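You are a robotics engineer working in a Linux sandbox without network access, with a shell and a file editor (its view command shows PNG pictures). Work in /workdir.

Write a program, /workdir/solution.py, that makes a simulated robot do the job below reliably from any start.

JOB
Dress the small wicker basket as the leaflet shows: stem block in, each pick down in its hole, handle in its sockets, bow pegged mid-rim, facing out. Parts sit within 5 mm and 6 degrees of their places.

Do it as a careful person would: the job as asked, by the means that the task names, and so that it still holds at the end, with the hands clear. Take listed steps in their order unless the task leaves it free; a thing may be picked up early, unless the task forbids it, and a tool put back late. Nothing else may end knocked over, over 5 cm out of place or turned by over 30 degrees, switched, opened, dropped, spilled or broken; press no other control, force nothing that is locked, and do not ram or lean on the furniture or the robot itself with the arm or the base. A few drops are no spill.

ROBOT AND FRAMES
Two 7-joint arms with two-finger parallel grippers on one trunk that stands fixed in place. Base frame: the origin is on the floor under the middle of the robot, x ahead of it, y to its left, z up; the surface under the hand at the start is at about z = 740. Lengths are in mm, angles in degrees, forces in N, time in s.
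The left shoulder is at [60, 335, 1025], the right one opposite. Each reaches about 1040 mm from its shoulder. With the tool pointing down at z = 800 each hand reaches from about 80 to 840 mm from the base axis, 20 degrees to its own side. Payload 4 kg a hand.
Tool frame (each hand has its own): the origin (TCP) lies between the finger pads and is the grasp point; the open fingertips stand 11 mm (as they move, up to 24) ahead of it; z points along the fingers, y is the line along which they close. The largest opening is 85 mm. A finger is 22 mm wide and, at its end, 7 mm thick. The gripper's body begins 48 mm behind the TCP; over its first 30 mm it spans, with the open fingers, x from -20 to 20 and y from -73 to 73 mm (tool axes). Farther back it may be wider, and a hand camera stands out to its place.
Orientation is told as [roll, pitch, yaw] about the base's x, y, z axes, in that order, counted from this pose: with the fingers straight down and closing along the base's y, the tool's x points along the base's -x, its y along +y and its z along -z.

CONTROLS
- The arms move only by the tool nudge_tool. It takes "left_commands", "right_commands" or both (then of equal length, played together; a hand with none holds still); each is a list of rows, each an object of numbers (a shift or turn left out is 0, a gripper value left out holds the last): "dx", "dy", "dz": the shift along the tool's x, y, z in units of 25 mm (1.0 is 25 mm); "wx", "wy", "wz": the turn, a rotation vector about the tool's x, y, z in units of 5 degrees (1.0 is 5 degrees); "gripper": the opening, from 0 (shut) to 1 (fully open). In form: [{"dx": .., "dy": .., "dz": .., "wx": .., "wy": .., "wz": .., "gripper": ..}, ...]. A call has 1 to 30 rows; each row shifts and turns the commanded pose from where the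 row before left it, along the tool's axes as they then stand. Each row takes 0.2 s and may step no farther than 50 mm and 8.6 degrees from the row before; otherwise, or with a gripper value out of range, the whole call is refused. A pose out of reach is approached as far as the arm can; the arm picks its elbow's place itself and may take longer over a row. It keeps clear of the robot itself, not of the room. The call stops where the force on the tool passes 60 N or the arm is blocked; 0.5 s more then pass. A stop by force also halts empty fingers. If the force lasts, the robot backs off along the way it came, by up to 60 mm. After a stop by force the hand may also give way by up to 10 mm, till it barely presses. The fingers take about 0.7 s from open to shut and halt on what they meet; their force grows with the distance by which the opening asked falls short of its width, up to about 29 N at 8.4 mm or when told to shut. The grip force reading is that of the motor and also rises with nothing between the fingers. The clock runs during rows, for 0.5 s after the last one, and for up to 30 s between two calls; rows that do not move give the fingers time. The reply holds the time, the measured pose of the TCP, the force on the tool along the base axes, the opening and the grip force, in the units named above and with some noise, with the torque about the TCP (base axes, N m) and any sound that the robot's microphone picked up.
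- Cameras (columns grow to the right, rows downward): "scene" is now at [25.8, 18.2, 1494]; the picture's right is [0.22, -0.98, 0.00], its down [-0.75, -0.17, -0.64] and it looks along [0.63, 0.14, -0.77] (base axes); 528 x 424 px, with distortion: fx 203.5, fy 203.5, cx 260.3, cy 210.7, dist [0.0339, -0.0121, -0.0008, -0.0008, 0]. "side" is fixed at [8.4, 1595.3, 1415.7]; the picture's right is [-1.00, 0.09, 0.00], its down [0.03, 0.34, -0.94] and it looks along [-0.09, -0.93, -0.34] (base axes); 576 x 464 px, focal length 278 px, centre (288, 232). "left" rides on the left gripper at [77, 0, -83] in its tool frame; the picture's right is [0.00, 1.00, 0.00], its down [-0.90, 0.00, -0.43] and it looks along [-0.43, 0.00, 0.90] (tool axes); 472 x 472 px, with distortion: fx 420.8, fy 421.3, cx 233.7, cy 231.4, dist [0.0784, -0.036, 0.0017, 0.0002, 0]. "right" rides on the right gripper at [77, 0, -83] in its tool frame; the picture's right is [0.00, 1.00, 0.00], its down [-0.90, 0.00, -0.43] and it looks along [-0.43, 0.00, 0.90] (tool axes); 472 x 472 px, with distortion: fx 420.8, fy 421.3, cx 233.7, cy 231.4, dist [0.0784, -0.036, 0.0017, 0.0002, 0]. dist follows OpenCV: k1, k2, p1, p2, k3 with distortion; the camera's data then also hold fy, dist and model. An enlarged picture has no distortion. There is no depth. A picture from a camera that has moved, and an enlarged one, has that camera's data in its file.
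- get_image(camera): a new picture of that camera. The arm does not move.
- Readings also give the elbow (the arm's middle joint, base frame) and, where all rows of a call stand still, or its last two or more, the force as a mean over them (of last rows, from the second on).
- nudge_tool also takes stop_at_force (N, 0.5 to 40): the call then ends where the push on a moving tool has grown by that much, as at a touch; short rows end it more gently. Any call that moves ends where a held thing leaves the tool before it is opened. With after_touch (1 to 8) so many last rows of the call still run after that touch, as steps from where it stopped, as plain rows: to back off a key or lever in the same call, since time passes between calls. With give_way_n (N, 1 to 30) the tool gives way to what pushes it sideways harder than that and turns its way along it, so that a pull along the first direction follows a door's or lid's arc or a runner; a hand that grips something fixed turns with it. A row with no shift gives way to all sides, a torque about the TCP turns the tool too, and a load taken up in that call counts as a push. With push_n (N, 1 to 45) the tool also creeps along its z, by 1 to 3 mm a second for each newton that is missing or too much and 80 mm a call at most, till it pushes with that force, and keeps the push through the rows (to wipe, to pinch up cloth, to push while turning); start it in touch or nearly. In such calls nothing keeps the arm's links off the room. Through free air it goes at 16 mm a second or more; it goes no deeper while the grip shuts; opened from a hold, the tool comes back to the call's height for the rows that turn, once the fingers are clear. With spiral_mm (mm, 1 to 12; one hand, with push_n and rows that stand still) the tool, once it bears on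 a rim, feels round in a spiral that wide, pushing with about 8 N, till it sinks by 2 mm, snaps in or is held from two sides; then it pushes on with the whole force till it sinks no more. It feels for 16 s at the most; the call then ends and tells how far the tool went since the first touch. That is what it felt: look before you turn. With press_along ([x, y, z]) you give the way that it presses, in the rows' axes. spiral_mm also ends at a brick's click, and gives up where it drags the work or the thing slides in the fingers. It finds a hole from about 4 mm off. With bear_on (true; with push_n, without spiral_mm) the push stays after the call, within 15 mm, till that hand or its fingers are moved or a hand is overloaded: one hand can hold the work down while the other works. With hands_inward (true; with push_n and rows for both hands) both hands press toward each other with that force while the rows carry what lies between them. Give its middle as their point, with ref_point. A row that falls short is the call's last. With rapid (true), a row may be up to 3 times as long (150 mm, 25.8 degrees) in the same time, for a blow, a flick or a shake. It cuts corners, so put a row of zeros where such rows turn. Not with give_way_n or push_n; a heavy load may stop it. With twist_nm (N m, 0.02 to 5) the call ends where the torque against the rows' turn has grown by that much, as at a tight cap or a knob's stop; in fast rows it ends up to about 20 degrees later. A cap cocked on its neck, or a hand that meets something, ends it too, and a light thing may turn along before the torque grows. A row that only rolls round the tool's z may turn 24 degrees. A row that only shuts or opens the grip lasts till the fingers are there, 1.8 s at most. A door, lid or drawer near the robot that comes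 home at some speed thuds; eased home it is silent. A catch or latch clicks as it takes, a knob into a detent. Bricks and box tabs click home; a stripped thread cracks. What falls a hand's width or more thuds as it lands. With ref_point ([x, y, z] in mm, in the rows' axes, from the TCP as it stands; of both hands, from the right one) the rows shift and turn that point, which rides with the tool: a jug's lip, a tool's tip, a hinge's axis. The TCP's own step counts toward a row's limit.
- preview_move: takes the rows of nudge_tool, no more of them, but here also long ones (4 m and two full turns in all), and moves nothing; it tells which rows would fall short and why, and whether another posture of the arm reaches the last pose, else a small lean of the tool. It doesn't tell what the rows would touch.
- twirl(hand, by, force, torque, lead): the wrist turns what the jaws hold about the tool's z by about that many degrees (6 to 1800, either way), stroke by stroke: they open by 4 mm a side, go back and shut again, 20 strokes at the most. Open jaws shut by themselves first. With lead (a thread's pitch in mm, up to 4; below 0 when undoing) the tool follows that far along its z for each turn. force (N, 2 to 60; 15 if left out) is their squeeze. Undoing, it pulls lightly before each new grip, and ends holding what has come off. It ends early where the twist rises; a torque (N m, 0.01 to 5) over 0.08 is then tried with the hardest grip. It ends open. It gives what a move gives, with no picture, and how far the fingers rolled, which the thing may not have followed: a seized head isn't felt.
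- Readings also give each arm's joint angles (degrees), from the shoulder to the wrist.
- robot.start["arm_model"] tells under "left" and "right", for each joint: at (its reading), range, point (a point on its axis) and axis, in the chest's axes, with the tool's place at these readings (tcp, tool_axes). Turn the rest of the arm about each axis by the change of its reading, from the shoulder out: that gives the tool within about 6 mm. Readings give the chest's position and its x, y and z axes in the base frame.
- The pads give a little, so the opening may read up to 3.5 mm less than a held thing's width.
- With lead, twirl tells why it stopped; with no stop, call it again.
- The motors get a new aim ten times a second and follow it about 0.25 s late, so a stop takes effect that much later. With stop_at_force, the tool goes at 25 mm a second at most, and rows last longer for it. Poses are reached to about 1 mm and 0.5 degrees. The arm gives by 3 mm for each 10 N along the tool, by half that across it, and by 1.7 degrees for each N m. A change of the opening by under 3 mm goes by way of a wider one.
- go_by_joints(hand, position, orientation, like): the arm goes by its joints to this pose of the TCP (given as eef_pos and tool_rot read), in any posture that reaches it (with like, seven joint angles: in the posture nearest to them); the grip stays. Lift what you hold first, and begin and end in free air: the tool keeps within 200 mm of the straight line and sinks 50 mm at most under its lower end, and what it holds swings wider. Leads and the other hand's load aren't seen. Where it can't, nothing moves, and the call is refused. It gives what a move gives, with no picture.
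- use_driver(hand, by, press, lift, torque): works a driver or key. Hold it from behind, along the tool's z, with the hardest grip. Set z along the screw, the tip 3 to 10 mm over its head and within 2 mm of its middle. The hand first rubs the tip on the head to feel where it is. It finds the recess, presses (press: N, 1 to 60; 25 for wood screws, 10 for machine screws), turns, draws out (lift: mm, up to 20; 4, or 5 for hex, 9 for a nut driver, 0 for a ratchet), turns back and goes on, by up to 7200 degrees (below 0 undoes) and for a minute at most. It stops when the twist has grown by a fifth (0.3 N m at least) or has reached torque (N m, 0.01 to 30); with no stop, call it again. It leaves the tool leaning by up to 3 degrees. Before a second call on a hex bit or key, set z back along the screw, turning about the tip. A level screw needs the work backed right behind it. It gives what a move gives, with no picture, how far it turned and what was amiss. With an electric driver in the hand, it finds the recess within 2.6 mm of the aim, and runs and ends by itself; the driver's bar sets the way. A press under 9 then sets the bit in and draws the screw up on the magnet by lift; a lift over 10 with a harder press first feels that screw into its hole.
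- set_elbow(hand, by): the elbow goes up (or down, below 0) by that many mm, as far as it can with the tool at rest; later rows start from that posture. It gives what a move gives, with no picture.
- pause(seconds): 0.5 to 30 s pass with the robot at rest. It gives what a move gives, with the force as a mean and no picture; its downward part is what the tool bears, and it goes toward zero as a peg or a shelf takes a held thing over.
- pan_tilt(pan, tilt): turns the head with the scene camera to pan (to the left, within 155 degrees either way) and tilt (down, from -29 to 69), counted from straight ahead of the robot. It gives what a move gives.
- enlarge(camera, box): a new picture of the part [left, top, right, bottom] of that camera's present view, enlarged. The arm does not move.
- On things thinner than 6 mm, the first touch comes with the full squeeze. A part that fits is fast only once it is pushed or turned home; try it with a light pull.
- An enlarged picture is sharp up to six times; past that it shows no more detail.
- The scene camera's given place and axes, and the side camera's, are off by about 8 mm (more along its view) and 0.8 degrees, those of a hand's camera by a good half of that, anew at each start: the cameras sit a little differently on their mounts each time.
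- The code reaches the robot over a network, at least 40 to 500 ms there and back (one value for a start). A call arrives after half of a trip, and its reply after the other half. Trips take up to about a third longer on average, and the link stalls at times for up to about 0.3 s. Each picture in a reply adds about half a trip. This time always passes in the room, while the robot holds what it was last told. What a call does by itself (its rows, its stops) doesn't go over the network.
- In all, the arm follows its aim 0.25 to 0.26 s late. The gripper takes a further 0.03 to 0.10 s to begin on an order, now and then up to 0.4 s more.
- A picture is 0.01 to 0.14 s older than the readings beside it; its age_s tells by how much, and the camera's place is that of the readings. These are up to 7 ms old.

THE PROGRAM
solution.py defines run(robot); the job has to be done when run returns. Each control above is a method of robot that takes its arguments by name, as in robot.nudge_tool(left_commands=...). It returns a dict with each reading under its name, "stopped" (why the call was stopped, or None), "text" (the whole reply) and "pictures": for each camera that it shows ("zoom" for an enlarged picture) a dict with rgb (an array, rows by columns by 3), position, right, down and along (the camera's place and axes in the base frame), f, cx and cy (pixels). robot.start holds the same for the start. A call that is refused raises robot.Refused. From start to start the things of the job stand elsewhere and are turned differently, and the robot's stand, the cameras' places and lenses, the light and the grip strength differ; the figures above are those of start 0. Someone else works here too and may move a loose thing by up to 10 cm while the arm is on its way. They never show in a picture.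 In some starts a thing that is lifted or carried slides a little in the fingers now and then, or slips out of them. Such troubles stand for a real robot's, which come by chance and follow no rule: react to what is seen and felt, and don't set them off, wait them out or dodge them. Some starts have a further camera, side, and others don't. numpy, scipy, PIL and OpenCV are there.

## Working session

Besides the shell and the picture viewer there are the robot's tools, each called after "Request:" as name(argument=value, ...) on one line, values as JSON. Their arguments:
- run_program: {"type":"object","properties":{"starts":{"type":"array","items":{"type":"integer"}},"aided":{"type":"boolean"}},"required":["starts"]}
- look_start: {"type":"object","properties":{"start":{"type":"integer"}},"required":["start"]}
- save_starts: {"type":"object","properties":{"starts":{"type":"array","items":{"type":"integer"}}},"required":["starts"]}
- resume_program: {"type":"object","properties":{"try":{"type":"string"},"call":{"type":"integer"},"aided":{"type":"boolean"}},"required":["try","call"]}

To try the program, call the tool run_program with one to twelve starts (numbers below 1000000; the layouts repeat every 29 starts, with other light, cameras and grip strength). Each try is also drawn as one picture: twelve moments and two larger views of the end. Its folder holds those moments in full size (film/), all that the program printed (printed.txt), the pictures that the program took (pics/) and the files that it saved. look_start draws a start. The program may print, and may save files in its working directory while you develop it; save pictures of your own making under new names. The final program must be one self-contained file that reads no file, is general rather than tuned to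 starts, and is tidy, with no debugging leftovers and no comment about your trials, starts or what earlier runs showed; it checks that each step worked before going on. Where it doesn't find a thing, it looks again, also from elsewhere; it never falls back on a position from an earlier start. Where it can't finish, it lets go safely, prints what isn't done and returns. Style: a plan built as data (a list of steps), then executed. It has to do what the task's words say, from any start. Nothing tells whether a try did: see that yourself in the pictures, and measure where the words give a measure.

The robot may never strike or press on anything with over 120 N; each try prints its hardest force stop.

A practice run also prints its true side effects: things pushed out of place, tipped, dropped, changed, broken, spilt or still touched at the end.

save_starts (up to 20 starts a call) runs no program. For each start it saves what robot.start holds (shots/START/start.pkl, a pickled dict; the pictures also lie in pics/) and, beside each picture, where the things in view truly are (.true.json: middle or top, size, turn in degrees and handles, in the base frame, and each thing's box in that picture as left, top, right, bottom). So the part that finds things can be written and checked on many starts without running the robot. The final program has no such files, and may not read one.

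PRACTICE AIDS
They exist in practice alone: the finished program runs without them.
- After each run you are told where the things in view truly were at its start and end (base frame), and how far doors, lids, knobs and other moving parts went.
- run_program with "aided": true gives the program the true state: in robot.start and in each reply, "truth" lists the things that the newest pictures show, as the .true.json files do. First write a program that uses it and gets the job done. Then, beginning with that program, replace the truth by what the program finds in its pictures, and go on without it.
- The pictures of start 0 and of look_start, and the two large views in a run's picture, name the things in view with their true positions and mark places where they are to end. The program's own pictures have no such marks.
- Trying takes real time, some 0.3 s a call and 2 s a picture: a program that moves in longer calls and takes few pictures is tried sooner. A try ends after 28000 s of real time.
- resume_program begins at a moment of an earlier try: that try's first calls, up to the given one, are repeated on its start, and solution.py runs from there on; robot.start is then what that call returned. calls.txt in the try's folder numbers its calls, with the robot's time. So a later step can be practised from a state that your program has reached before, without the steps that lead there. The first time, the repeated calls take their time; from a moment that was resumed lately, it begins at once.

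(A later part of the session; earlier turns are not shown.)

View /workdir/tmp/r161.png

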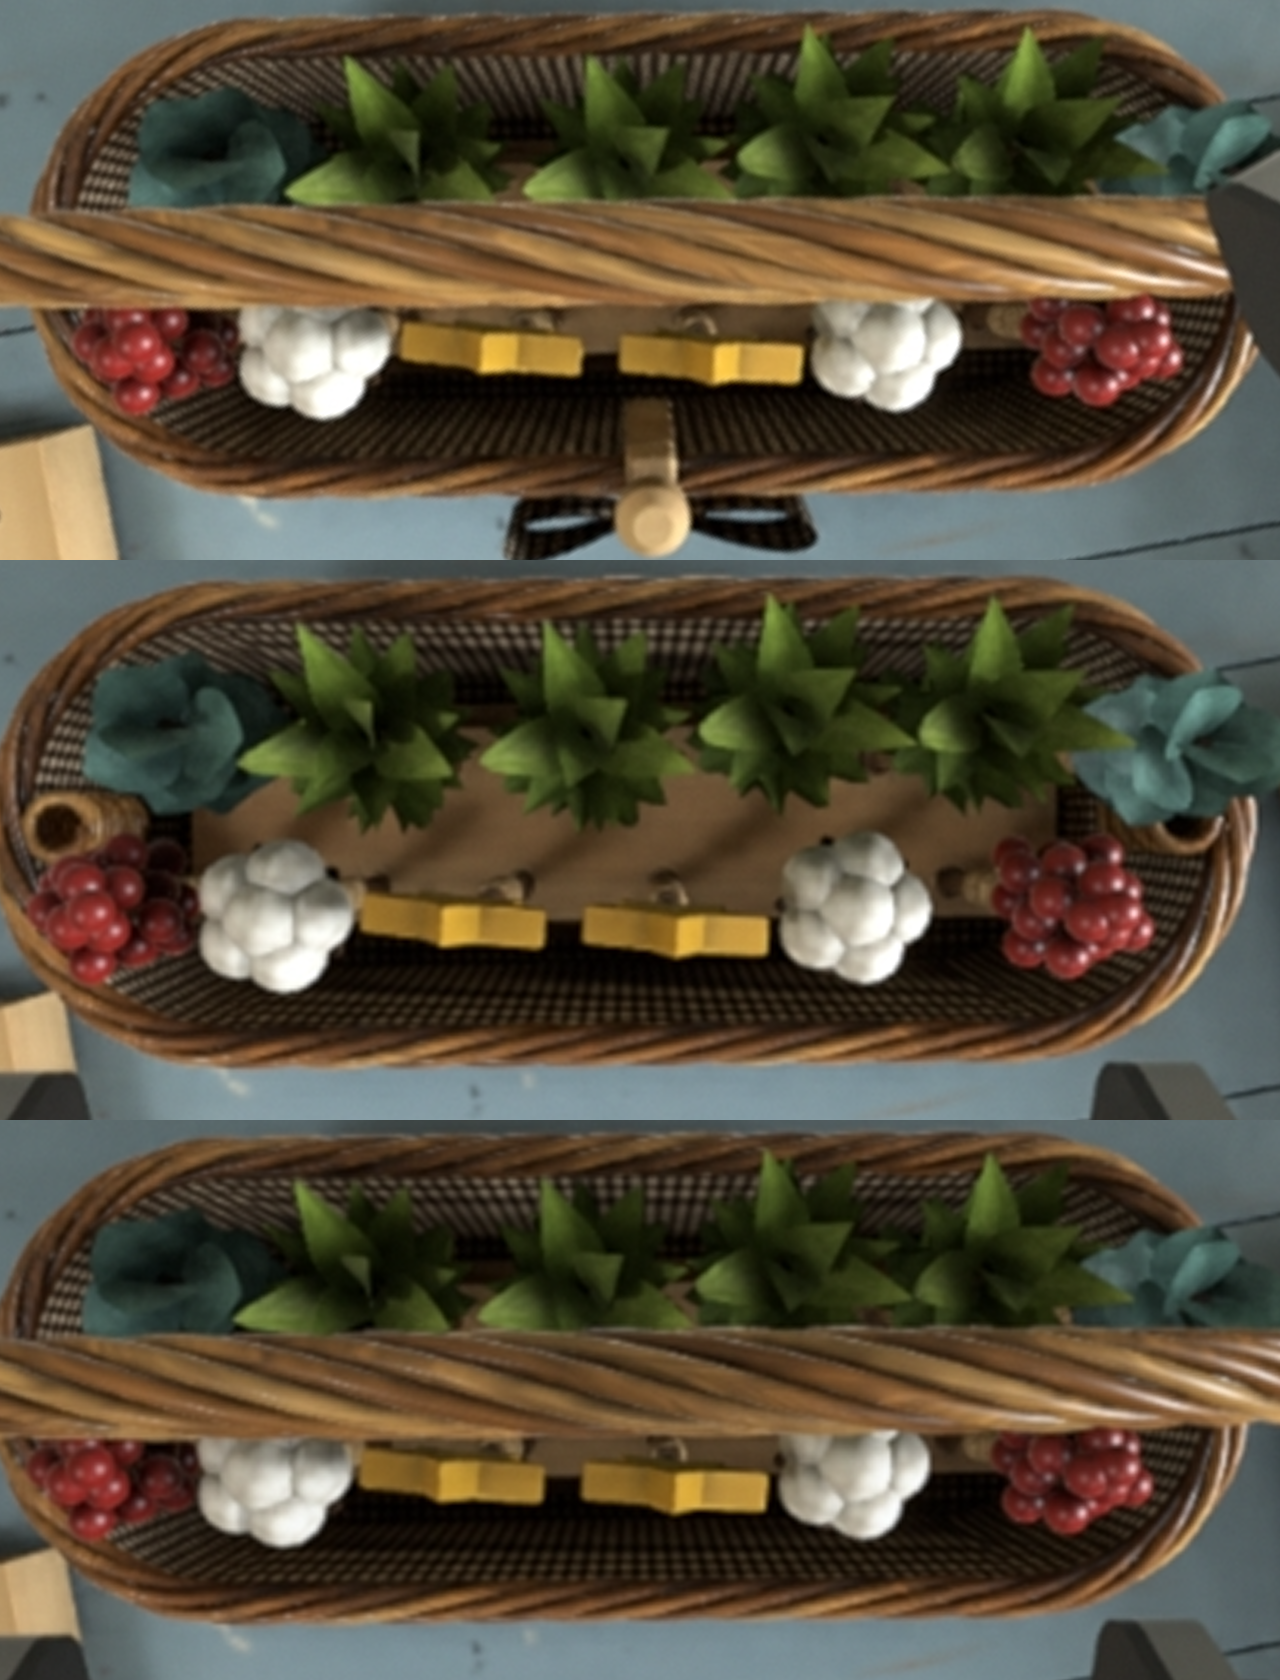

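```bash
cd /workdir; sed -n 420,800p src/f_job.py
```

```text
        """A move to one of the seats or, for a fallen pick, to a place from which there is one."""
        obstacles = self.obstacles(thing)
        if thing.at_home or thing.kind not in LENGTHS:
            moves = (plan_move(self.arms, thing, upright_pinches(thing.kind), base, seats, obstacles, slack)
                     for slack in SLACKS)
        elif any(other.kind in LENGTHS and other.at_home and norm(thing.balls()[:, :2] - other.pose[:2, 3]).min() < 26
                 for other in self.standing_things(thing)):
            raise Deferred(f"the {thing.kind} lies under the heads of others")
        else:
            moves = (move for slack in SLACKS for move in self.fallen_moves(thing, base, seats, obstacles, slack))
        move = next(filter(None, moves), None)
        if move is None:
            raise Deferred(f"no way to take the {thing.kind} and set it down")
        return move

    def fallen_moves(self, thing, base, seats, obstacles, slack):
        """Tries the ways in which a fallen thing may be moved, the most direct first."""
        rolls = [standing(0, 0, 0, yaw) for yaw in range(0, 360, 15)]
        seats = [seats[0] @ turn for turn in (rolls[::12] if thing.kind == "star" else rolls)]
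        pinches = [pinch for pinch in pinches_for(thing)
                   if beginning(self.arms, thing, pinch, obstacles - [0, 0, 0, slack])]
        if thing.kind != "star" or abs(thing.pose[2, 0]) > 0.95:
            yield plan_move(self.arms, thing, pinches, base, seats, obstacles, slack)
        options = []
        for toward in (-90, -70, -45, -20, 0, 20, 45, 70, 90) if pinches else ():
            for place in self.table_places(thing, [lying(thing.kind, toward)])[:1]:
                laid = Thing(thing.kind, place, thing.home)
                if then := plan_move(self.arms, laid, pinches_for(laid), base, seats, obstacles):
                    options.append((then.score, place))
        rolls = [roll for roll in rolls if thing.kind != "star" or abs(roll[0, 0]) > 0.6]
        for _, place in sorted(options, key=lambda option: -option[0]):
            yield plan_move(self.arms, thing, pinches, None, [place @ roll for roll in rolls], obstacles, slack)

    def get(self, thing, base, seats, aim):
        """Gets a thing into a hand so that it can go to one of its seats; `aim` looks at its place."""
        for _ in range(4):
            if not self.holding():
                if thing.lost:
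                    self.find_fallen(thing)
                move = self.choose_move(thing, base, seats)
                if move.base:
                    aim(move.arm)
                self.take(move)
            if self.move.base:
                return self.move
            self.lay_down(self.move)
        raise Trouble(f"the {thing.kind} does not come to lie so that it can be set in")

    def measure_hold(self, move):
        """Shows a held thing's rods to the head camera and corrects its pose in the hand.

        Gives how far the tips were from where they had been thought to be.
        """
        arm, (tips, radius, length, _) = move.arm, RODS[move.thing.kind]
        length = min(length, move.pinch.point[2] - 20)
        spots = [(0.08 * ahead, placed(self.basket.pose, [-ahead, aside, 0]))
                 for ahead in (95, 120, 150, 190) for aside in (-80, -30, 30, 80)]
        backdrop = View(self.backdrop, arm.scene_mount)
        before = placed(arm.hold, tips)
        for reach in (26, 45, 26):
            sightings = []
            for tip in tips:
                for pose in plan_showing(arm, tip, length, spots, backdrop, self.obstacles()):
                    self.travel(arm, pose)
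                    arm.lift_elbow()
                    arm.wait()
                    thing = arm.pose @ arm.hold
                    view = self.rig.scene_view(placed(thing, [tip - UP * 50, tip + UP * (length + 30)]),
                                               arm.scene_mount)
                    view.cast = backdrop.cast
                    seen = find_rod(view, placed(thing, tip), thing[:3, 2], radius, length, reach)
                    if seen:
                        sightings.append((arm.pose, view.place, tip, seen))
            note("sightings", len(sightings))
            if len(sightings) >= 2 * len(tips):
                hold, misfit = fit_hold(arm.hold, move.pinch.point, sightings)
                note("hold", placed(inverse(arm.hold) @ hold, tips) - tips, misfit)
                if misfit < 3:
                    arm.hold = hold
                if misfit < 0.7:
                    break
        else:
            raise Trouble(f"the held {move.thing.kind} cannot be measured")
        return norm(placed(arm.hold, tips) - before).max()

    def remeasure(self, move):
        """Measures the hold and fits the move to it; gives how far off it was. A hopeless hold is given up."""
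        rolls = range(-180, 180, 10) if move.thing.kind in LENGTHS.keys() - {"star"} else (0,)
        try:
            off = self.measure_hold(move)
            if not replan(move, rolls, self.obstacles()) and move.thing.kind in LENGTHS:
                raise Trouble(f"the {move.thing.kind} lies too crooked in the fingers")
        except Trouble:
            if move.thing.kind in LENGTHS:
                self.let_go()
            raise
        return off

    def way_down(self, move, heights):
        """The hand's poses at these heights over the seat. A pick's head is kept forward, off the others."""
        tool = move.goal @ inverse(move.arm.hold)
        for lean in (14, 8) if move.thing.kind in LENGTHS else ():
            swung = turned(move.goal[:3, 3], self.basket.pose[:3, 1] * -lean) @ tool
            poses = [shifted(swung, UP * height) for height in heights]
            if all(move.arm.reach(pose) > 10 and gap_at(move.arm, pose, self.obstacles()) > 2 for pose in poses):
                return poses
        return [shifted(tool, UP * height) for height in heights]

    def insert(self, move, aim):
        """Lowers the held thing's rods into their holes, feels that they are in, and lets go.

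        Gives the height over its seat at which it was let go.
        """
        arm, (tips, _, _, depth) = move.arm, RODS[move.thing.kind]
        offsets = [np.zeros(3)]
        slid = (move.misses or not move.thing.at_home) and self.remeasure(move) > 3
        if move.misses > (1 if slid else 0):
            aim(arm)
            offsets += list(ring(3, range(0, 360, 60)))
        tool, points = move.goal @ inverse(arm.hold), placed(arm.hold, tips)
        over, inside = self.way_down(move, (HOVER, max(depth + 8, TABLE + RIM_TOP - 7 - move.goal[2, 3])))
        note("lean", norm(turn_between(over, tool)))
        self.travel(arm, over)
        move.misses += 1
        for offset in offsets if not arm.feel(inside, 4) else ():
            arm.settle(shifted(tool, offset + UP * (depth + 5)), points)
            arm.feel(shifted(tool, offset + UP * (move.drop or -6)), 4, step=3)
            height = (placed(arm.pose, points) - placed(tool, points))[:, 2].mean()
            note("in", (placed(arm.pose, points) - placed(tool, points)).mean(0))
            if height < depth - 7:
                across, along = self.basket.pose[:3, :2].T
                if arm.probe(3.5 * (across if abs(across @ unit(at_height(tool[:3, 1], 0))) > 0.9 else along)) < 0.08:
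                    break
                self.release(move)
                return height
        arm.move(shifted(arm.aim, UP * (tool[2, 3] + HOVER - arm.aim[2, 3])), step=15)
        raise Trouble(f"the {move.thing.kind} missed its hole")

    def touch(self, arm, thing, top, force):
        """Presses on a thing's top with the shut fingers; gives how far over the point `top` it was met."""
        pose = plan_touch(arm, top, self.obstacles(thing))
        arm.grip(0)
        self.approach(arm, shifted(pose, UP * 32))
        met = arm.feel(shifted(pose, UP * -12), force, step=4)
        height = arm.pose[2, 3] - pose[2, 3] if met else -np.inf
        note("touch", height)
        arm.move(shifted(arm.aim, UP * 70), step=20)
        return height

    def stands_at(self, arm, thing, pose):
        """Presses a thing down; tells whether it is felt, or else seen, to stand at this pose."""
        top = placed(pose, UP * TOPS[thing.kind])
        above = self.touch(arm, thing, top, 5)
        if above > 3.5:
            above = self.touch(arm, thing, top, 12)
        if above < -10:
            return thing.kind in ROD_MARKS and is_at(self.sights(thing, top, 360), thing.kind, pose)
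        return above <= 3.5

    def press_home(self, arm, thing):
        if not self.stands_at(arm, thing, thing.pose):
            thing.lost, thing.support = True, None
            raise Trouble(f"the {thing.kind} does not stand at its depth")

    def feel_for(self, thing, seats):
        """Tells whether a lost thing has dropped back to where it stood, or onto a seat on the basket."""
        self.locate_basket(self.nearest_arm(self.basket.pose[:3, 3]))
        seat = min((self.basket.pose @ seat for seat in seats), key=lambda seat: norm(turn_between(seat, thing.pose)))
        for pose, base in ((thing.home, None), (seat, self.basket)):
            if norm(pose[:2, 3] - thing.pose[:2, 3]) < 40:
                if self.stands_at(self.nearest_arm(pose[:3, 3]), thing, pose):
                    thing.pose, thing.support, thing.lost = pose, base, False
        return not thing.lost

    def back_off(self):
        """After a trouble, raises each hand that is near to something."""
        for arm in self.arms:
            arm.aim = arm.pose
            poses = [shifted(arm.aim, UP * rise) for rise in range(0, 151, 15)]
            free = [pose for pose in poses if gap_at(arm, pose, self.obstacles()) > 12 and arm.reach(pose) > -10]
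            if free and free[0] is not poses[0]:
                arm.move(free[0], step=15)

    def let_go(self):
        """Lays on the table what a hand still holds."""
        if self.holding():
            move = self.move
            self.back_off()
            turn = (move.arm.pose @ move.arm.hold)[:3, :3]
            places = [place for place in self.table_places(move.thing, [turn])
                      if move.arm.reach(place @ inverse(move.arm.hold)) > 0]
            if not places:
                raise Trouble(f"no room to lay the {move.thing.kind} down")
            move.base, move.seat, move.drop, move.ways = None, places[0], -8, (UP, UP)
            self.lay_down(move)


# ---------------------------------------------------------------- the steps

TIME_LIMIT = 4000


class Job(Hands):
    def __init__(self, robot):
        super().__init__(robot)
        self.picks = {}
        self.planted = set()

    @property
    def out_of_time(self):
        return self.rig.reading["time_s"] > TIME_LIMIT

    def free_block(self, arm):
        """Draws the block forward, so that the fingers have room behind it."""
        pull = self.block.pose[:3, 0] * -24
        if not self.on_table(self.block.pose[:3, 3] + pull):
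            raise Trouble("the stem block cannot be drawn further forward")
        hook = plan_hook(arm, self.block, self.obstacles(self.block))
        arm.grip(0)
        self.approach(arm, shifted(hook, UP * 45))
        arm.feel(hook, 6)
        note("hook", arm.pose[:3, 3] - hook[:3, 3])
        arm.feel(shifted(arm.aim, pull), 15)
        arm.move(shifted(arm.aim, -pull / 6), shifted(arm.aim, UP * 90), step=15)

    def fetch_block(self):
        """Takes the block, unless it lies in the basket."""
        block = self.block
        arm = self.nearest_arm(self.basket.pose[:3, 3])
        for _ in range(4):
            self.locate_basket(arm)
            self.locate_block(arm)
            if block.support:
                return
            move = plan_move(self.arms, block, upright_pinches("block"), self.basket, [BLOCK_SEAT],
                             self.obstacles(block))
            if move is None:
                self.free_block(arm)
            elif move.arm is arm:
                return self.take(move)
            else:
                arm = move.arm
        raise Trouble("the fingers find no room beside the stem block")

    def lower_block(self, move):
        arm = move.arm
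        self.travel(arm, shifted(move.goal @ inverse(arm.hold), UP * 120))
        view = arm.view()
        seen = fit_held_block(view, arm.pose @ arm.hold)
        note("held block", seen is not None and (inverse(arm.pose @ arm.hold) @ seen)[:3, 3],
             seen is not None and turn_between(arm.pose @ arm.hold, seen))
        if seen is not None:
            arm.hold = inverse(arm.pose) @ seen
        pose, share = fit_outline(view, self.basket.pose, OUTLINES["basket"])
        note("hover", share, pose[:3, 3] - self.basket.pose[:3, 3])
        if move.misses or share < 0.25 or norm(pose[:3, 3] - self.basket.pose[:3, 3]) > 8:
            self.locate_basket(arm)
        move.misses += 1
        tool = move.goal @ inverse(arm.hold)
        self.travel(arm, shifted(tool, UP * 116))
        arm.feel(shifted(tool, UP * move.drop), 5)
        if arm.pose[2, 3] - tool[2, 3] > move.drop + 10:
            raise Trouble("the stem block met the basket")
        arm.settle(arm.aim)
        self.release(move)

    def seat_block(self):
        block = self.block
        if not self.holding():
            self.fetch_block()
        if self.holding():
            self.lower_block(self.move)
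        arm = self.nearest_arm(self.basket.pose[:3, 3])
        self.locate_basket(arm)
        self.locate_block(arm)
        corners = OUTLINES["block"][0]
        off = norm(placed(self.basket.pose @ BLOCK_SEAT, corners) - placed(block.pose, corners)).max()
        note("seated", off)
        if off > 6:
            raise Trouble("the stem block does not lie on the basket's floor")
        self.park_both()
        strip = [(x, y, 0) for x in (-290, 0) for y in (-200, 200)]
        self.backdrop = self.rig.scene_view(placed(self.basket.pose, strip)).picture

    def plant(self, number):
        if number in self.planted:
            return
        seat = pose_of(BLOCK_HOLES[number] - UP * HOLE_DEPTH)
        goal = self.block.pose @ seat
        if number not in self.picks:
            free = [thing for thing in self.things
                    if thing.kind == LEAFLET[number] and thing not in self.picks.values()]
            if not free:
                raise Trouble(f"no {LEAFLET[number]} pick is left")
            self.picks[number] = min(free, key=lambda thing: norm(thing.pose[:3, 3] - goal[:3, 3]))
        pick = self.picks[number]
        if pick.lost:
            self.find_fallen(pick, (self.block, seat))
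        if pick.support is self.block:
            self.press_home(self.nearest_arm(goal[:3, 3]), pick)
        else:
            def aim(arm):
                self.locate_hole(arm, number)

            move = self.get(pick, self.block, [seat], aim)
            if self.insert(move, aim) > 3.5:
                self.press_home(move.arm, pick)
        self.planted.add(number)

    def check_picks(self):
        """Sees which picks stand in their holes; the others are to be looked for."""
        view = self.locate_basket(self.nearest_arm(self.basket.pose[:3, 3]))
        for number, pick in self.picks.items():
            note(pick.kind, head_shares(view, pick.pose)[pick.kind])
            if number not in self.planted or head_shares(view, pick.pose)[pick.kind] < 0.25:
                pick.lost, pick.support = True, None
                self.planted.discard(number)

    def fit_handle(self):
        handle, arm = self.handle, self.nearest_arm(self.basket.pose[:3, 3])
        if handle.lost and not self.feel_for(handle, HANDLE_SEATS):
            raise Deferred("the handle is neither in its holder nor in its sockets")
        if handle.support is not self.basket:
            move = self.get(handle, self.basket, HANDLE_SEATS, self.locate_basket)
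            self.insert(move, self.locate_basket)
            arm = move.arm
        self.press_home(arm, handle)

    def lower_bow(self, move):
        """Feels for the rim with the peg's slot and lets go where it has gone down over it."""
        arm, best = move.arm, (38, None)
        if move.misses:
            self.locate_basket(arm)
        move.misses += 1

        def lower(across, twist):
            tool = move.goal @ standing(across, 0, 0, twist) @ inverse(arm.hold)
            arm.move(shifted(arm.aim, UP * max(0, tool[2, 3] + 58 - arm.aim[2, 3])), step=15)
            arm.settle(shifted(tool, UP * max(58, arm.aim[2, 3] - tool[2, 3] - 30)), tolerance=1.0)
            met = arm.feel(shifted(tool, UP * -7), 3, step=4)
            note("bow in", across, twist, met, arm.pose[:3, 3] - tool[:3, 3])
            return arm.pose[2, 3] - tool[2, 3] if met else np.inf

        self.travel(arm, shifted(move.goal @ inverse(arm.hold), UP * HOVER))
        for offset in ((0, 0), (-5, 0), (5, 0), (0, 12), (0, -12), (-10, 0), (10, 0)):
            height = lower(*offset)
            if height < 15:
                return self.release(move)
            best = min(best, (height, offset), key=lambda option: option[0])
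        if best[1] is None or lower(*best[1]) > 38:
            raise Trouble("the bow's peg missed the rim")
        self.release(move)

    def peg_bow(self):
        bow, arm = self.bow, self.nearest_arm(self.basket.pose[:3, 3])
        if bow.lost and not self.feel_for(bow, [BOW_SEAT]):
            raise Deferred("the bow is neither on its stand nor on the rim")
        if bow.support is not self.basket:
            move = self.get(bow, self.basket, [BOW_SEAT], self.locate_basket)
            self.lower_bow(move)
            arm = move.arm
        self.press_home(arm, bow)
        self.straighten_bow(arm)

    def straighten_bow(self, arm):
        """The peg's slot has play, in which the bow sags; this lays its outer leg flat to the basket."""
        obstacles = self.obstacles(self.bow)
        arm = max([arm, *self.arms], key=lambda arm: min(arm.reach(plan_poke(arm, self.bow.pose, obstacles)), 10))
        self.locate_basket(arm)
        poke, inward = plan_poke(arm, self.bow.pose, obstacles), self.basket.pose[:3, 0]
        arm.grip(0)
        self.approach(arm, shifted(poke, UP * 30 - inward * 16))
        arm.settle(shifted(poke, inward * -9))
        arm.feel(shifted(poke, inward * 4), 6, step=0.8)
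        short = (poke[:3, 3] - arm.pose[:3, 3]) @ inward
        note("poke", short, arm.read("wrist_force"))
        arm.move(shifted(arm.aim, inward * -5), step=1.5)
        arm.move(shifted(poke, UP * 50 - inward * 20), step=15)
        if short > 1.5:
            raise Trouble("the bow's peg does not lie flat to the basket")
```

```bash
cd /workdir; sed -n 105,310p src/e_room.py; sed -n 40,215p src/b_robot.py
```

```text
    plumb = pose_of(pose[:3, 3], leaning(outward, 20))
    return max((shifted(between(pose, plumb, share), level(outward) * distance)
                for share in shares for distance in (0, -40, 40, -80, 80, -130)),
               key=lambda option: min(arm.reach(option), 35))


def ways_out(thing, hand, obstacles):
    """Directions in which a thing may be drawn out from among the others, the freest first."""
    axis = thing.pose[:3, 2]
    ways = [UP, *(unit(way) for way in (UP + axis, axis, UP - axis) if way[2] > 0.3 * norm(way) > 0.1),
            *(unit(UP + 0.6 * level(angle)) for angle in range(0, 360, 45))]
    ways.sort(key=lambda way: -8 * way[2] - sum(
        min(3, ball_gap(thing.balls(shifted(thing.pose, way * distance)), obstacles),
            hand_gap(shifted(hand, way * distance), TWINE, obstacles))
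        for distance in range(5, 70, 8)))
    return [way for index, way in enumerate(ways) if all(way @ other < 0.9 for other in ways[:index])][:4]


# ---------------------------------------------------------------- choosing poses

@dataclass(eq=False)
class Pinch:
    """A way to hold a thing, in the thing's frame. A `straight` one is entered along the fingers."""
    tool: np.ndarray
    point: np.ndarray
    width: float
    cost: float
    room: float = 16
    straight: bool = False


@dataclass(eq=False)
class Move:
    """A thing's way in one hand to a seat on a base, or without a base to a place on the table.

    `drop` is the height over the seat at which it is let go; the hand comes and leaves by `ways`.
    """
    arm: Arm
    thing: Thing
    pinch: Pinch
    base: Thing
    seat: np.ndarray
    drop: float
    ways: tuple
    score: float
    misses: int = 0

    @property
    def goal(self):
        return self.base.pose @ self.seat if self.base else self.seat


# The height and width that are pinched, how far ahead of the TCP, and the hand's headings.
ALL_ROUND = tuple(range(-100, 101, 10))
GRIPS = {
    "block": (42, 56, 14, (-90, 90)), "handle": (HANDLE_TOP, 14, 10, (0, 180)),
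    "bow": (KNOB, 17, 16, range(-40, 41, 10)),
    "willow": (180, 40, 12, ALL_ROUND), "eucalyptus": (149, 36, 14, ALL_ROUND),
    "berry": (138, 33, 15, ALL_ROUND), "cotton": (132, 33, 15, ALL_ROUND), "star": (151, 38, 15, (0, 180)),
}
DROPS = {"block": range(20, 46, 2), "handle": (0,), "bow": (0,), **dict.fromkeys(LENGTHS, range(0, 25, 3))}


def ahead_for(depth, tilt):
    """How far ahead of the TCP a point lies when tilted fingers reach this deep past it."""
    return fingertip(0) - (depth - 11 * np.sin(np.radians(abs(tilt)))) / np.cos(np.radians(tilt))


@cache
def upright_pinches(kind):
    height, width, ahead, headings = GRIPS[kind]
    sways = range(-40, 41, 10) if kind == "handle" else (0,)
    pinches = []
    for toward, tilt, sway in itertools.product(headings, range(0, 51, 5), sways):
        axes = spin(level(toward) * sway) @ leaning(toward, tilt)
        cost = 0.05 * abs(tilt - 10) + 0.15 * abs(sway)
        if kind == "bow":
            ahead, cost = ahead_for(12 if abs(toward) <= 10 else 9, tilt), cost + 0.03 * abs(toward)
        pinches.append(Pinch(pose_of(UP * height - axes[:, 2] * ahead, axes), UP * height, width, cost,
                             10 if kind == "block" else 16))
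    return pinches


@cache
def fallen_pinches(kind):
    """Pinches from all sides, on a pick's head or on its stem."""
    height, width, ahead, _ = GRIPS[kind]
    pinches = []
    for toward, side in itertools.product(range(0, 360, 15), (1, -1)):
        across = {0: width, 90: TWINE}.get(toward % 180) if kind == "star" else width
        for tilt, room in itertools.product(range(0, 131, 10), (20, 10)) if across else ():
            axes = leaning(toward, tilt * side)
            pinches.append(Pinch(pose_of(UP * height - axes[:, 2] * ahead, axes), UP * height, across,
                                 9 - room / 5, room))
        for up, tilt, depth in itertools.product(range(15, height - 20, 10), range(40, 141, 10), (12, 7, 3.5)):
            axes = leaning(toward, tilt * side)
            tool = pose_of(UP * up - axes[:, 2] * ahead_for(depth, 90 - tilt), axes)
            if hand_gap(tool, TWINE, HEADS[kind]) > 5:
                cost = 4 - depth / 3 + 0.03 * (height - up)
                pinches += [Pinch(tool, UP * up, TWINE, cost + extra, room, True) for room, extra in ((16, 0), (8, 4))]
    return pinches


def pinches_for(thing):
    """The pinches from above on a thing that has fallen; steep ones and those not yet tried cost less."""
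    pinches = fallen_pinches(thing.kind)
    tools = thing.pose @ np.array([pinch.tool for pinch in pinches])
    costs = 0.1 * (np.degrees(np.arccos(-tools[:, 2, 2].clip(-1, 1))) - 25).clip(0)
    for foiled in thing.foiled:
        costs += 10 * np.exp(-(norm(tools[:, :3, 3] - foiled[:3, 3]) / 30) ** 2
                             - (norm(tools[:, :3, 2] - foiled[:3, 2]) / 0.6) ** 2)
    return [replace(pinch, cost=pinch.cost + cost)
            for pinch, tool, cost in zip(pinches, tools, costs) if tool[2, 2] < -0.45]


def hand_way(pose, opening, straight, obstacles):
    """The gap that the hand keeps on its better way to or from a pose, and that way."""
    ways = [-pose[:3, 2]] if straight else [UP, -pose[:3, 2]]
    gaps = []
    for way in ways:
        gaps.append(min(hand_gap(shifted(pose, way * distance), opening, obstacles)
                        for distance in (0, 15, 35, 60)))
        if gaps[-1] > 3:
            break
    return max(gaps), ways[np.argmax(gaps)]


def ending(arms, tool, pinch, drops, obstacles):
    """How a pinch can end at a tool pose: (score, each arm's reach, drop, the way out), or None."""
    if tool[2, 2] > -0.3:
        return None
    reaches = [min(60, *(arm.reach(shifted(tool, UP * rise)) for rise in (0, 60, 115))) for arm in arms]
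    if max(reaches) < 0 or hand_gap(shifted(tool, UP * max(drops)), pinch.width + 6, obstacles) < -1:
        return None
    options = []
    for drop in drops:
        pose = shifted(tool, UP * drop)
        gap = min(table_gap(pose, pinch.width), hand_gap(pose, pinch.width, obstacles),
                  hand_gap(pose, pinch.width + 6, obstacles))
        if gap > -1:
            free, way = hand_way(pose, pinch.width + 6, pinch.straight, obstacles)
            gap = min(gap, free, hand_gap(shifted(pose, UP * 25), pinch.width, obstacles))
        if gap > -1:
            options.append((1.5 * min(gap, 3) - 0.4 * drop - 0.1 * max(0, 130 - tilt_of(tool)),
                            np.minimum(reaches, [arm.reach(shifted(pose, way * 60)) + 15 for arm in arms]), drop, way))
        if gap > 3:
            break
    return max(options, key=lambda option: option[0], default=None)


def beginning(arms, thing, pinch, obstacles):
    """How a hand can come to a pinch: (its gap, each arm's reach, the way in), or None."""
    start, opening = thing.pose @ pinch.tool, pinch.width + pinch.room
    if table_gap(start, pinch.width) < 0.3:
        return None
    reaches = [min(arm.reach(start), arm.reach(shifted(start, UP * 70))) for arm in arms]
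    if max(reaches) < 0 or hand_gap(start, opening, obstacles) < 0.5:
        return None
    gap, way = hand_way(start, opening, pinch.straight, obstacles)
    if not thing.at_home:
        gap = min(gap, *(hand_gap(shifted(start, UP * rise), pinch.width, obstacles) for rise in (20, 45, 75)))
    reaches = np.minimum(reaches, [arm.reach(shifted(start, way * 60)) for arm in arms])
    return (gap, reaches, way) if gap >= 0.5 and max(reaches) >= 0 else None


def plan_move(arms, thing, pinches, base, seats, obstacles, slack=0):
    """The best way to take a thing so that it can go to one of the seats, or None.

    In taking it the hand may brush other things by `slack`.
    """
    best, endings = None, {}
    for pinch in sorted(pinches, key=lambda pinch: pinch.cost):
        if best and 16.7 - pinch.cost < best.score:
            break
        if not (begun := beginning(arms, thing, pinch, obstacles - [0, 0, 0, slack])):
            continue
        gap, reaches, way = begun
        for seat in seats:
            tool = (base.pose @ seat if base else seat) @ pinch.tool
            key = (pinch.width, (tool.round(2) + 0.0).tobytes())
            if key not in endings:
                endings[key] = ending(arms, tool, pinch, DROPS[thing.kind], obstacles)
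            if endings[key]:
                score, there, drop, way_back = endings[key]
                both = np.minimum(reaches, there)
                score += 0.5 * min(gap, 10) + 0.12 * both.max() - pinch.cost
                if both.max() >= 0 and (best is None or score > best.score):
                    best = Move(arms[both.argmax()], thing, pinch, base, seat, drop, (way, way_back), score)
    return best


def replan(move, rolls, obstacles):
    """Fits a move's ending to the way the thing really lies in the hand; tells whether there is one."""
    options = []
    for roll in rolls:
        seat = move.seat @ standing(0, 0, 0, roll)
        end = ending([move.arm], move.base.pose @ seat @ inverse(move.arm.hold), move.pinch,
                     DROPS[move.thing.kind], obstacles)
        if end:
            score, (reach,), drop, way = end
            options.append((score + 0.12 * min(reach, 30) - 0.15 * abs(roll), seat, drop, (move.ways[0], way)))
    if options:
        _, move.seat, move.drop, move.ways = max(options, key=lambda option: option[0])
    return bool(options)


        low, high = pixels.min(0), pixels.max(0)
        half = whole.size * np.clip(np.max((high - low + 4) / whole.size), 1 / 6, 1) / 2
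        middle = np.clip((low + high) / 2, half, whole.size - half)
        box = [int(round(edge)) for edge in (*(middle - half), *(middle + half))]
        return View(self.picture("scene", box), mount)


class Arm:
    def __init__(self, rig, name, side):
        self.rig, self.name, self.side = rig, name, side
        self.shoulder = np.array([60.0, 335.0 * side, 1025.0])
        self.rest = pose_of([340, 500 * side, 1150], leaning(0, 10))
        self.mount = np.zeros(6)
        self.scene_mount = np.zeros(6)
        self.aim = self.pose
        self.unreached = []
        self.opening = FULL_OPENING
        self.held = None
        self.hold = None
        self.held_width = 0.0

    def read(self, key):
        return np.array(self.rig.reading[f"{self.name}_{key}"], float)

    @property
    def pose(self):
        turn = Rotation.from_euler("xyz", self.read("tool_rot"), degrees=True)
        return pose_of(self.read("eef_pos"), turn.as_matrix() @ TOOL_DOWN)

    @property
    def width(self):
        return float(self.read("gripper_width"))

    @property
    def twisted(self):
        """Whether the shoulder or the wrist has flipped, so that the joints are near their stops."""
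        angles = self.read("joint angles")
        if self.held:
            return np.abs(angles[::2]).max() > 160
        return np.abs(angles[[0, 2, 4]]).max() > 85 or angles[5] < 0

    def wrist_and_elbow(self, pose):
        """Their places from the shoulder for a pose, with the elbow at its highest."""
        wrist = pose[:3, 3] - HAND_LENGTH * pose[:3, 2] - self.shoulder
        along, distance = unit(wrist), np.clip(norm(wrist), 250, 730)
        foot = (UPPER_ARM ** 2 - FOREARM ** 2 + distance ** 2) / (2 * distance)
        return wrist, along * foot + unit(UP - along * along[2]) * np.sqrt(UPPER_ARM ** 2 - foot ** 2)

    def links(self, pose):
        """Points along the upper arm and the forearm for a pose."""
        wrist, elbow = self.wrist_and_elbow(pose)
        return self.shoulder + np.vstack([np.linspace(np.zeros(3), elbow, 20), np.linspace(elbow, wrist, 15)])

    def reach(self, pose):
        """How far inside the arm's easy range a pose lies, roughly in mm.

        A wrist that is straight or bent back is barely inside, and only while the hand is not rolled over.
        """
        for other in self.unreached:
            if norm(other[:3, 3] - pose[:3, 3]) < 25 and norm(turn_between(other, pose)) < 12:
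                return -30
        wrist, elbow = self.wrist_and_elbow(pose)
        forearm, distance = unit(wrist - elbow) @ pose[:3, :3], norm(wrist)
        bend, roll = np.degrees(np.arccos(forearm[2])), abs(heading(forearm))
        hinge = level(heading(wrist) - 90) @ pose[:3, :3]
        askew = np.degrees(np.arccos(np.clip(hinge[1], -1, 1)))
        swivel = abs(heading([forearm[0] * hinge[1] - forearm[1] * hinge[0], hinge[2]]))
        easy = min(distance - 290, 5 * (112 - bend), 5 * (bend - 20), 1.2 * (160 - roll), 1.5 * (120 - swivel))
        barely = min(5, distance - 265, 3 * (65 - bend), 80 - askew)
        return min(max(easy, barely), 720 - distance, 2 * (self.shoulder[2] + wrist[2] - LOWEST_WRIST))

    def lift_elbow(self):
        sag = self.shoulder + self.wrist_and_elbow(self.pose)[1] - self.read("elbow")
        if norm(sag) > 60 and sag[2] > 5:
            with suppress(Trouble):
                self.rig.call("set_elbow", hand=self.name, by=float(sag[2]) + 5)
                self.aim = self.pose

    def rows(self, path, step, turn):
        rows, last = [], self.aim
        for pose in path:
            shift, swing = pose[:3, 3] - last[:3, 3], turn_between(last, pose)
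            count = int(np.ceil(max(norm(shift) / step, norm(swing[:2]) / turn, norm(swing) / 8.4, 1)))
            for index in range(count):
                axes = last[:3, :3] @ spin(swing * index / count)
                values = np.r_[shift @ axes / 25, swing / 5] / count
                rows.append(dict(zip(("dx", "dy", "dz", "wx", "wy", "wz"), np.round(values, 4).tolist())))
            last = pose
        return rows

    def send(self, rows, **options):
        """Plays rows and tells why they were stopped, if they were."""
        for first in range(0, len(rows), 30):
            stop = self.rig.call("nudge_tool", **{f"{self.name}_commands": rows[first:first + 30]},
                                 **options)["stopped"]
            if stop:
                self.aim = self.pose
                self.check_hold(stop)
                return stop
        return None

    def check_hold(self, stop=None):
        if self.held and ("left the" in (stop or "") or self.width < min(0.4 * self.held_width, 3.0)):
            thing, self.held = self.held, None
            thing.pose, thing.lost = self.pose @ self.hold, True
            note("SLIP", stop, self.width, self.pose[:3, 3], thing.pose[:3, 3])
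            raise Trouble(f"the {thing.kind} left the fingers")

    def move(self, *path, step=45, turn=8):
        """Moves through free air."""
        stop = self.send(self.rows(path, step, turn))
        if stop:
            raise Trouble(f"the {self.name} hand did not arrive: {stop}")
        self.aim = path[-1]
        self.check_hold()
        if norm(self.pose[:3, 3] - self.aim[:3, 3]) > 15 or norm(turn_between(self.pose, self.aim)) > 8:
            self.unreached += [] if self.twisted else [self.aim]
            self.aim = self.pose
            raise OutOfReach(f"the {self.name} hand fell short")

    def wait(self, rows=1):
        self.send([{"dx": 0.0}] * rows)

    def feel(self, goal, force, step=5):
        """Moves slowly toward a pose and tells whether a touch ended the move."""
        if self.send(self.rows([goal], step, 2), stop_at_force=force):
            return True
        self.aim = goal
        self.check_hold()
        return False

    def load(self):
        """The weight that the tool bears, in N."""
        self.wait(3)
        return -self.read("wrist_force")[2]

    def probe(self, sway):
        """Sways the hand to both sides; gives the torque (N m) with which its load is held from below."""
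        middle, torques = self.aim, []
        for sign in (1, -1):
            self.move(shifted(middle, sway * sign))
            torques.append(self.read("moment") @ np.cross(UP, unit(sway)))
        self.move(middle)
        note("probe", np.array(torques) * 100)
        return abs(torques[0] - torques[1])

    def joints_to(self, pose, posture):
        angles = Rotation.from_matrix(pose[:3, :3] @ TOOL_DOWN).as_euler("xyz", degrees=True)
        stop = self.rig.call("go_by_joints", hand=self.name, position=pose[:3, 3].tolist(),
                             orientation=angles.tolist(), like=list(posture))["stopped"]
        self.aim = self.pose if stop else pose
        self.check_hold(stop)
        if stop:
            raise Trouble(f"the {self.name} hand did not arrive: {stop}")

    def settle(self, pose, points=np.zeros(3), tolerance=0.6):
        """Takes up a near pose exactly, judged by points that ride with the tool."""
        aim = pose
        for _ in range(3):
            self.joints_to(aim, self.read("joint angles").tolist())
            errors = np.atleast_2d(placed(pose, points) - placed(self.pose, points))
            if norm(errors[:, :2]).max() < tolerance:
                return
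            aim = shifted(aim, 0.6 * errors.mean(0))

    def grip(self, opening):
        self.opening = float(np.clip(opening, 0, FULL_OPENING))
        self.send([{"gripper": self.opening / FULL_OPENING}])
        return self.width

    def view(self):
        self.wait()
        return View(self.rig.picture(self.name), self.mount)


def viewing(point, distance, axes):
```

```bash
cd /workdir; cat src/c_parts.py src/g_plan.py; ls runs/041_start164/pics/*.png | sed 's/.*\///' | sort -n | tr '\n' ' '
```

```text
# ---------------------------------------------------------------- the kit
# A thing's frame has its origin at the middle of its foot; x points from front to back.
# The bow's origin is the top of its peg's slot.

TABLE = 740.0
BLOCK = np.array([56.0, 252.0, 45.0])
RACK = np.array([190.0, 116.0, 40.0])
HOLDER = np.array([312.0, 36.0, 34.0])
STAND = np.array([60.0, 90.0, 12.0])
RIM_TOP, RIM_RADIUS, RIM_STRAIGHT = 110.0, 56.0, 98.0
HANDLE_TOP, HANDLE_SPAN = 195.0, 141.0
KNOB = 24.0
PEG_LEG = np.array([-11.0, 0.0, -12.0])
STEM, TWINE = 6.0, 10.0
LENGTHS = {"berry": 155, "cotton": 149, "star": 166, "eucalyptus": 171, "willow": 205}

RACK_FEET = np.array([(x, y, 10.0) for x in (-75, 0, 75) for y in (-38, 38)])
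HANDLE_IN_HOLDER = pose_of([0, 0, 8.0])
BOW_ON_STAND = pose_of([0, 0, 111.0])

# The leaflet: the block's back row and its front row, each from left to right.
BLOCK_HOLES = np.array([(18, 94.5 - 42 * index, 45) for index in range(6)]
                       + [(-18, 115.5 - 42 * index, 45) for index in range(6)])
LEAFLET = ["eucalyptus", "willow", "willow", "willow", "willow", "eucalyptus",
           "berry", "cotton", "star", "star", "cotton", "berry"]
HOLE_DEPTH, SOCKET_DEPTH = 35.0, 33.0
BLOCK_SEAT = pose_of([0, 0, 6.0])
HANDLE_SEATS = [standing(0, 0, 105 - SOCKET_DEPTH, yaw) for yaw in (-90, 90)]
BOW_SEAT = pose_of([-RIM_RADIUS, 0, RIM_TOP])


def rectangle(size, grow=0.0, pitch=4.0):
    """Points along the outline of a box's top, and the outward directions there."""
    points, normals = [], []
    for axis, sign in itertools.product((0, 1), (-1, 1)):
        normal, along = np.eye(3)[axis] * sign, np.eye(3)[1 - axis]
        reach = size[1 - axis] / 2 + grow - pitch
        for offset in np.linspace(-reach, reach, int(2 * reach / pitch) + 1):
            points.append(normal * (size[axis] / 2 + grow) + along * offset + UP * size[2])
            normals.append(normal)
    return np.array(points), np.array(normals)


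def oval(radius, z, pitch=4.0):
    """Points along the basket's rim at this radius, and the outward directions there."""
    points, normals = [], []
    for sign in (-1, 1):
        for y in np.arange(-RIM_STRAIGHT, RIM_STRAIGHT, pitch):
            points.append([sign * radius, sign * y, z])
            normals.append([sign, 0, 0])
        for angle in np.arange(0, 180, np.degrees(pitch / radius)):
            points.append(sign * (level(angle) * radius + [0, RIM_STRAIGHT, 0]) + UP * z)
            normals.append(sign * level(angle))
    return np.array(points), np.array(normals, float)


def filled(size, pitch=4.0):
    """Points all over a box's top."""
    spans = [np.linspace(-side / 2 + pitch / 2, side / 2 - pitch / 2, int(side / pitch)) for side in size[:2]]
    return at_height(grid(*spans).reshape(-1, 2), size[2])


def balls(points, radius):
    """Rows of (x, y, z, radius)."""
    points = np.reshape(points, (-1, 3))
    return np.c_[points, np.full(len(points), radius, float)]


def lowest(solids):
    return (solids[:, 2] - solids[:, 3]).min()


def box_balls(size, radius=10):
    return np.vstack([balls(at_height(filled(size, 1.6 * radius), z), radius)
                      for z in np.arange(size[2] - radius, 0, -2 * radius)])


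def head_balls(kind, *parts):
    return np.array([(0, y, LENGTHS[kind] - depth, radius) for y, depth, radius in parts], float)


def handle_line():
    """Points along the handle, from one peg's tip to the other's."""
    arch = [(HANDLE_SPAN * np.cos(angle), 0, 50 + (HANDLE_TOP - 50) * np.sin(angle) ** 0.8)
            for angle in np.linspace(0, np.pi, 47)[1:-1]]
    leg = np.array([(HANDLE_SPAN, 0, z) for z in range(6, 62, 9)])
    return np.vstack([leg, arch, leg[::-1] * [-1, 1, 1]])


HEADS = {
    "willow": head_balls("willow", (0, 12, 9), (0, 28, 19), (0, 44, 20), (0, 60, 20), (0, 78, 16)),
    "eucalyptus": head_balls("eucalyptus", (0, 16, 16), (0, 33, 18.5), (0, 52, 18)),
    "berry": head_balls("berry", (0, 17, 16.5), (0, 25, 15)),
    "cotton": head_balls("cotton", (0, 16.5, 16.5)),
    "star": head_balls("star", (0, 4, 4), (0, 11, 6), (0, 20, 7), (-8, 17, 6), (8, 17, 6),
                       (-15, 15, 4), (15, 15, 4), (-9, 31, 5), (9, 31, 5)),
}
SHAPES = {
    "block": box_balls(BLOCK), "rack": box_balls(RACK), "holder": box_balls(HOLDER),
    "stand": np.vstack([box_balls(STAND, 8),
                        balls([(0, y, z) for y in range(-24, 25, 12) for z in range(21, 106, 12)], 7)]),
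    "basket": np.vstack([balls(oval(RIM_RADIUS, RIM_TOP - 6, 6)[0], 6)]
                        + [balls(oval(RIM_RADIUS - 8 + z / 16, z, 11)[0], 6) for z in (88, 70, 52, 34, 14)]),
    "handle": balls(handle_line(), 7),
    "bow": np.vstack([balls([UP * KNOB], 9), balls([(x, 0, z) for x in (-8, 8) for z in range(-45, 10, 9)], 6),
                      balls([(-16, y, z) for y in range(-32, 33, 16) for z in (-20, -38, -56, -74)], 9)]),
    **{kind: np.vstack([balls([UP * z for z in range(4, LENGTHS[kind] - 25, 8)], 3.5), head])
       for kind, head in HEADS.items()},
}


@dataclass(eq=False)
class Thing:
    """`home` is where it stood in the kit; `lost` says that it has to be looked for.

    `foiled` are the hand's poses at which it has been tried in vain.
    """
    kind: str
    pose: np.ndarray
    home: np.ndarray
    support: "Thing" = None
    lost: bool = False
    foiled: tuple = ()

    @property
    def at_home(self):
        return np.allclose(self.pose, self.home)

    def balls(self, pose=None):
        shape = SHAPES[self.kind]
        return np.c_[placed(self.pose if pose is None else pose, shape[:, :3]), shape[:, 3]]


def lying(kind, toward):
    """The axes of a pick that lies on the table with its tip toward a heading."""
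    rise = 0 if kind == "star" else np.degrees(14 / (LENGTHS[kind] - 25))
    return spin(UP * toward) @ spin([0, rise - 90, 0])


# ---------------------------------------------------------------- the plan

ATTEMPTS = 7
PICK_ORDER = (2, 3, 1, 4, 0, 5, 7, 10, 6, 11, 9, 8)


@dataclass
class Step:
    """The steps after a `vital` one cannot be taken without it."""
    name: str
    action: callable
    arguments: tuple = ()
    vital: bool = True


PICKS = [Step(f"{LEAFLET[number]} pick in hole {number + 1}", Job.plant, (number,), vital=False)
         for number in PICK_ORDER]
SECOND_LOOK = [Step("looking the picks over", Job.check_picks, vital=False), *PICKS]
PLAN = [
    Step("getting ready", Job.get_ready),
    Step("finding the stem block", Job.calibrate),
    Step("finding the first rack", Job.find_rack),
    Step("finding the second rack", Job.find_rack),
    Step("finding the handle", Job.find_handle),
    Step("finding the bow", Job.find_bow),
    Step("finding the basket", Job.find_basket),
    Step("stem block in", Job.seat_block),
    *PICKS,
    *SECOND_LOOK,
    *SECOND_LOOK,
    Step("handle in its sockets", Job.fit_handle, vital=False),
    Step("bow pegged mid-rim", Job.peg_bow, vital=False),
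]


def carry_out(job, name, action, arguments=(), attempts=ATTEMPTS):
    """Tries an action until it works, and tells whether it did."""
    for attempt in range(attempts):
        try:
            if attempt:
                with suppress(Trouble):
                    job.back_off()
            action(job, *arguments)
            return True
        except Trouble as trouble:
            print(f"{name}: {trouble}")
            note("TROUBLE", trouble)
            if isinstance(trouble, Deferred) or job.out_of_time:
                break
    return False


def run(robot):
    job, done = Job(robot), {step.name: False for step in PLAN}
    for step in PLAN:
        done[step.name] = carry_out(job, step.name, step.action, step.arguments)
        if not done[step.name] and (not carry_out(job, "letting go", Job.let_go) or step.vital or job.out_of_time):
            break
    carry_out(job, "clearing the hands", Job.park_both)
    undone = [name for name in done if not done[name]]
    print("Not done: " + "; ".join(undone) if undone else "The basket is dressed.")
000_left.png 000_right.png 000_scene.png 000_side.png 007_zoom.png 008_zoom.png 009_zoom.png 013_left.png 016_left.png 020_left.png 024_left.png 027_left.png 032_left.png 035_left.png 038_zoom.png 042_right.png 045_right.png 049_right.png 054_right.png 061_right.png 065_right.png 069_zoom.png 073_right.png 078_left.png 082_left.png 087_right.png 093_left.png 097_left.png 100_left.png 112_left.png 116_left.png 122_left.png 131_left.png 143_left.png 146_left.png 148_zoom.png 152_left.png 178_left.png 201_zoom.png 204_zoom.png 208_zoom.png 217_zoom.png 220_zoom.png 224_zoom.png 227_left.png 243_left.png 266_right.png 290_left.png 308_zoom.png 311_zoom.png 314_zoom.png 331_left.png 353_left.png 378_left.png 402_left.png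 418_zoom.png 421_zoom.png 425_zoom.png 443_left.png 470_left.png 483_left.png 486_left.png 489_left.png 492_left.png 495_left.png 500_left.png 504_left.png 507_left.png 510_left.png 514_left.png 519_left.png 527_right.png 530_right.png 533_right.png 536_right.png 540_right.png 547_left.png 550_left.png 553_left.png 556_left.png 562_left.png 565_left.png 569_left.png 572_left.png 575_left.png 578_left.png 582_right.png 585_right.png 588_right.png 591_right.png 594_right.png 601_left.png 620_zoom.png 625_zoom.png 629_zoom.png 649_left.png 652_left.png 655_left.png 659_left.png 662_left.png 665_left.png 670_left.png 673_left.png 676_left.png 679_left.png 682_left.png 689_left.png 704_left.png 707_left.png 711_left.png 715_left.png 718_left.png 723_left.png 729_left.png 732_left.png 735_left.png 738_left.png 743_left.png 746_left.png 749_left.png 752_left.png 755_left.png 761_left.png 764_left.png 768_left.png 771_left.png 774_left.png 777_left.png 781_right.png 787_right.png 790_right.png 794_right.png 797_right.png 803_left.png 806_left.png 810_left.png 813_left.png 816_left.png 821_left.png 824_left.png 827_left.png 830_left.png 833_left.png 838_left.png 843_left.png 846_left.png 849_left.png 852_left.png 858_left.png 861_left.png 864_left.png 867_left.png 870_left.png 876_left.png 882_right.png 885_right.png 888_right.png 891_right.png 894_right.png 902_left.png 905_left.png 908_left.png 911_left.png 914_left.png 917_left.png 921_left.png 925_left.png 930_left.png 934_left.png 939_left.png 942_left.png 945_left.png 949_left.png 952_left.png 955_left.png 960_left.png 965_left.png 968_left.png 971_left.png 974_left.png 979_left.png 982_left.png 985_left.png 988_left.png 991_left.png 997_left.png 1001_left.png 1004_left.png 1007_left.png 1010_left.png 1013_left.png 1017_right.png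 1020_right.png 1023_right.png 1026_right.png 1029_right.png 1035_left.png 1039_left.png 1043_left.png 1046_left.png 1049_left.png 1054_left.png 1060_left.png 1063_left.png 1066_left.png 1069_left.png 1074_left.png 1079_left.png 1082_left.png 1085_left.png 1088_left.png 1093_left.png 1096_left.png 1099_left.png 1102_left.png 1105_left.png 1111_left.png 1116_right.png 1119_right.png 1122_right.png 1125_right.png 1128_right.png 1135_left.png 1139_left.png 1142_left.png 1145_left.png 1148_left.png 1151_left.png 1155_left.png 1159_left.png 1164_left.png 1169_left.png 1173_left.png 1203_right.png 1227_right.png 
```

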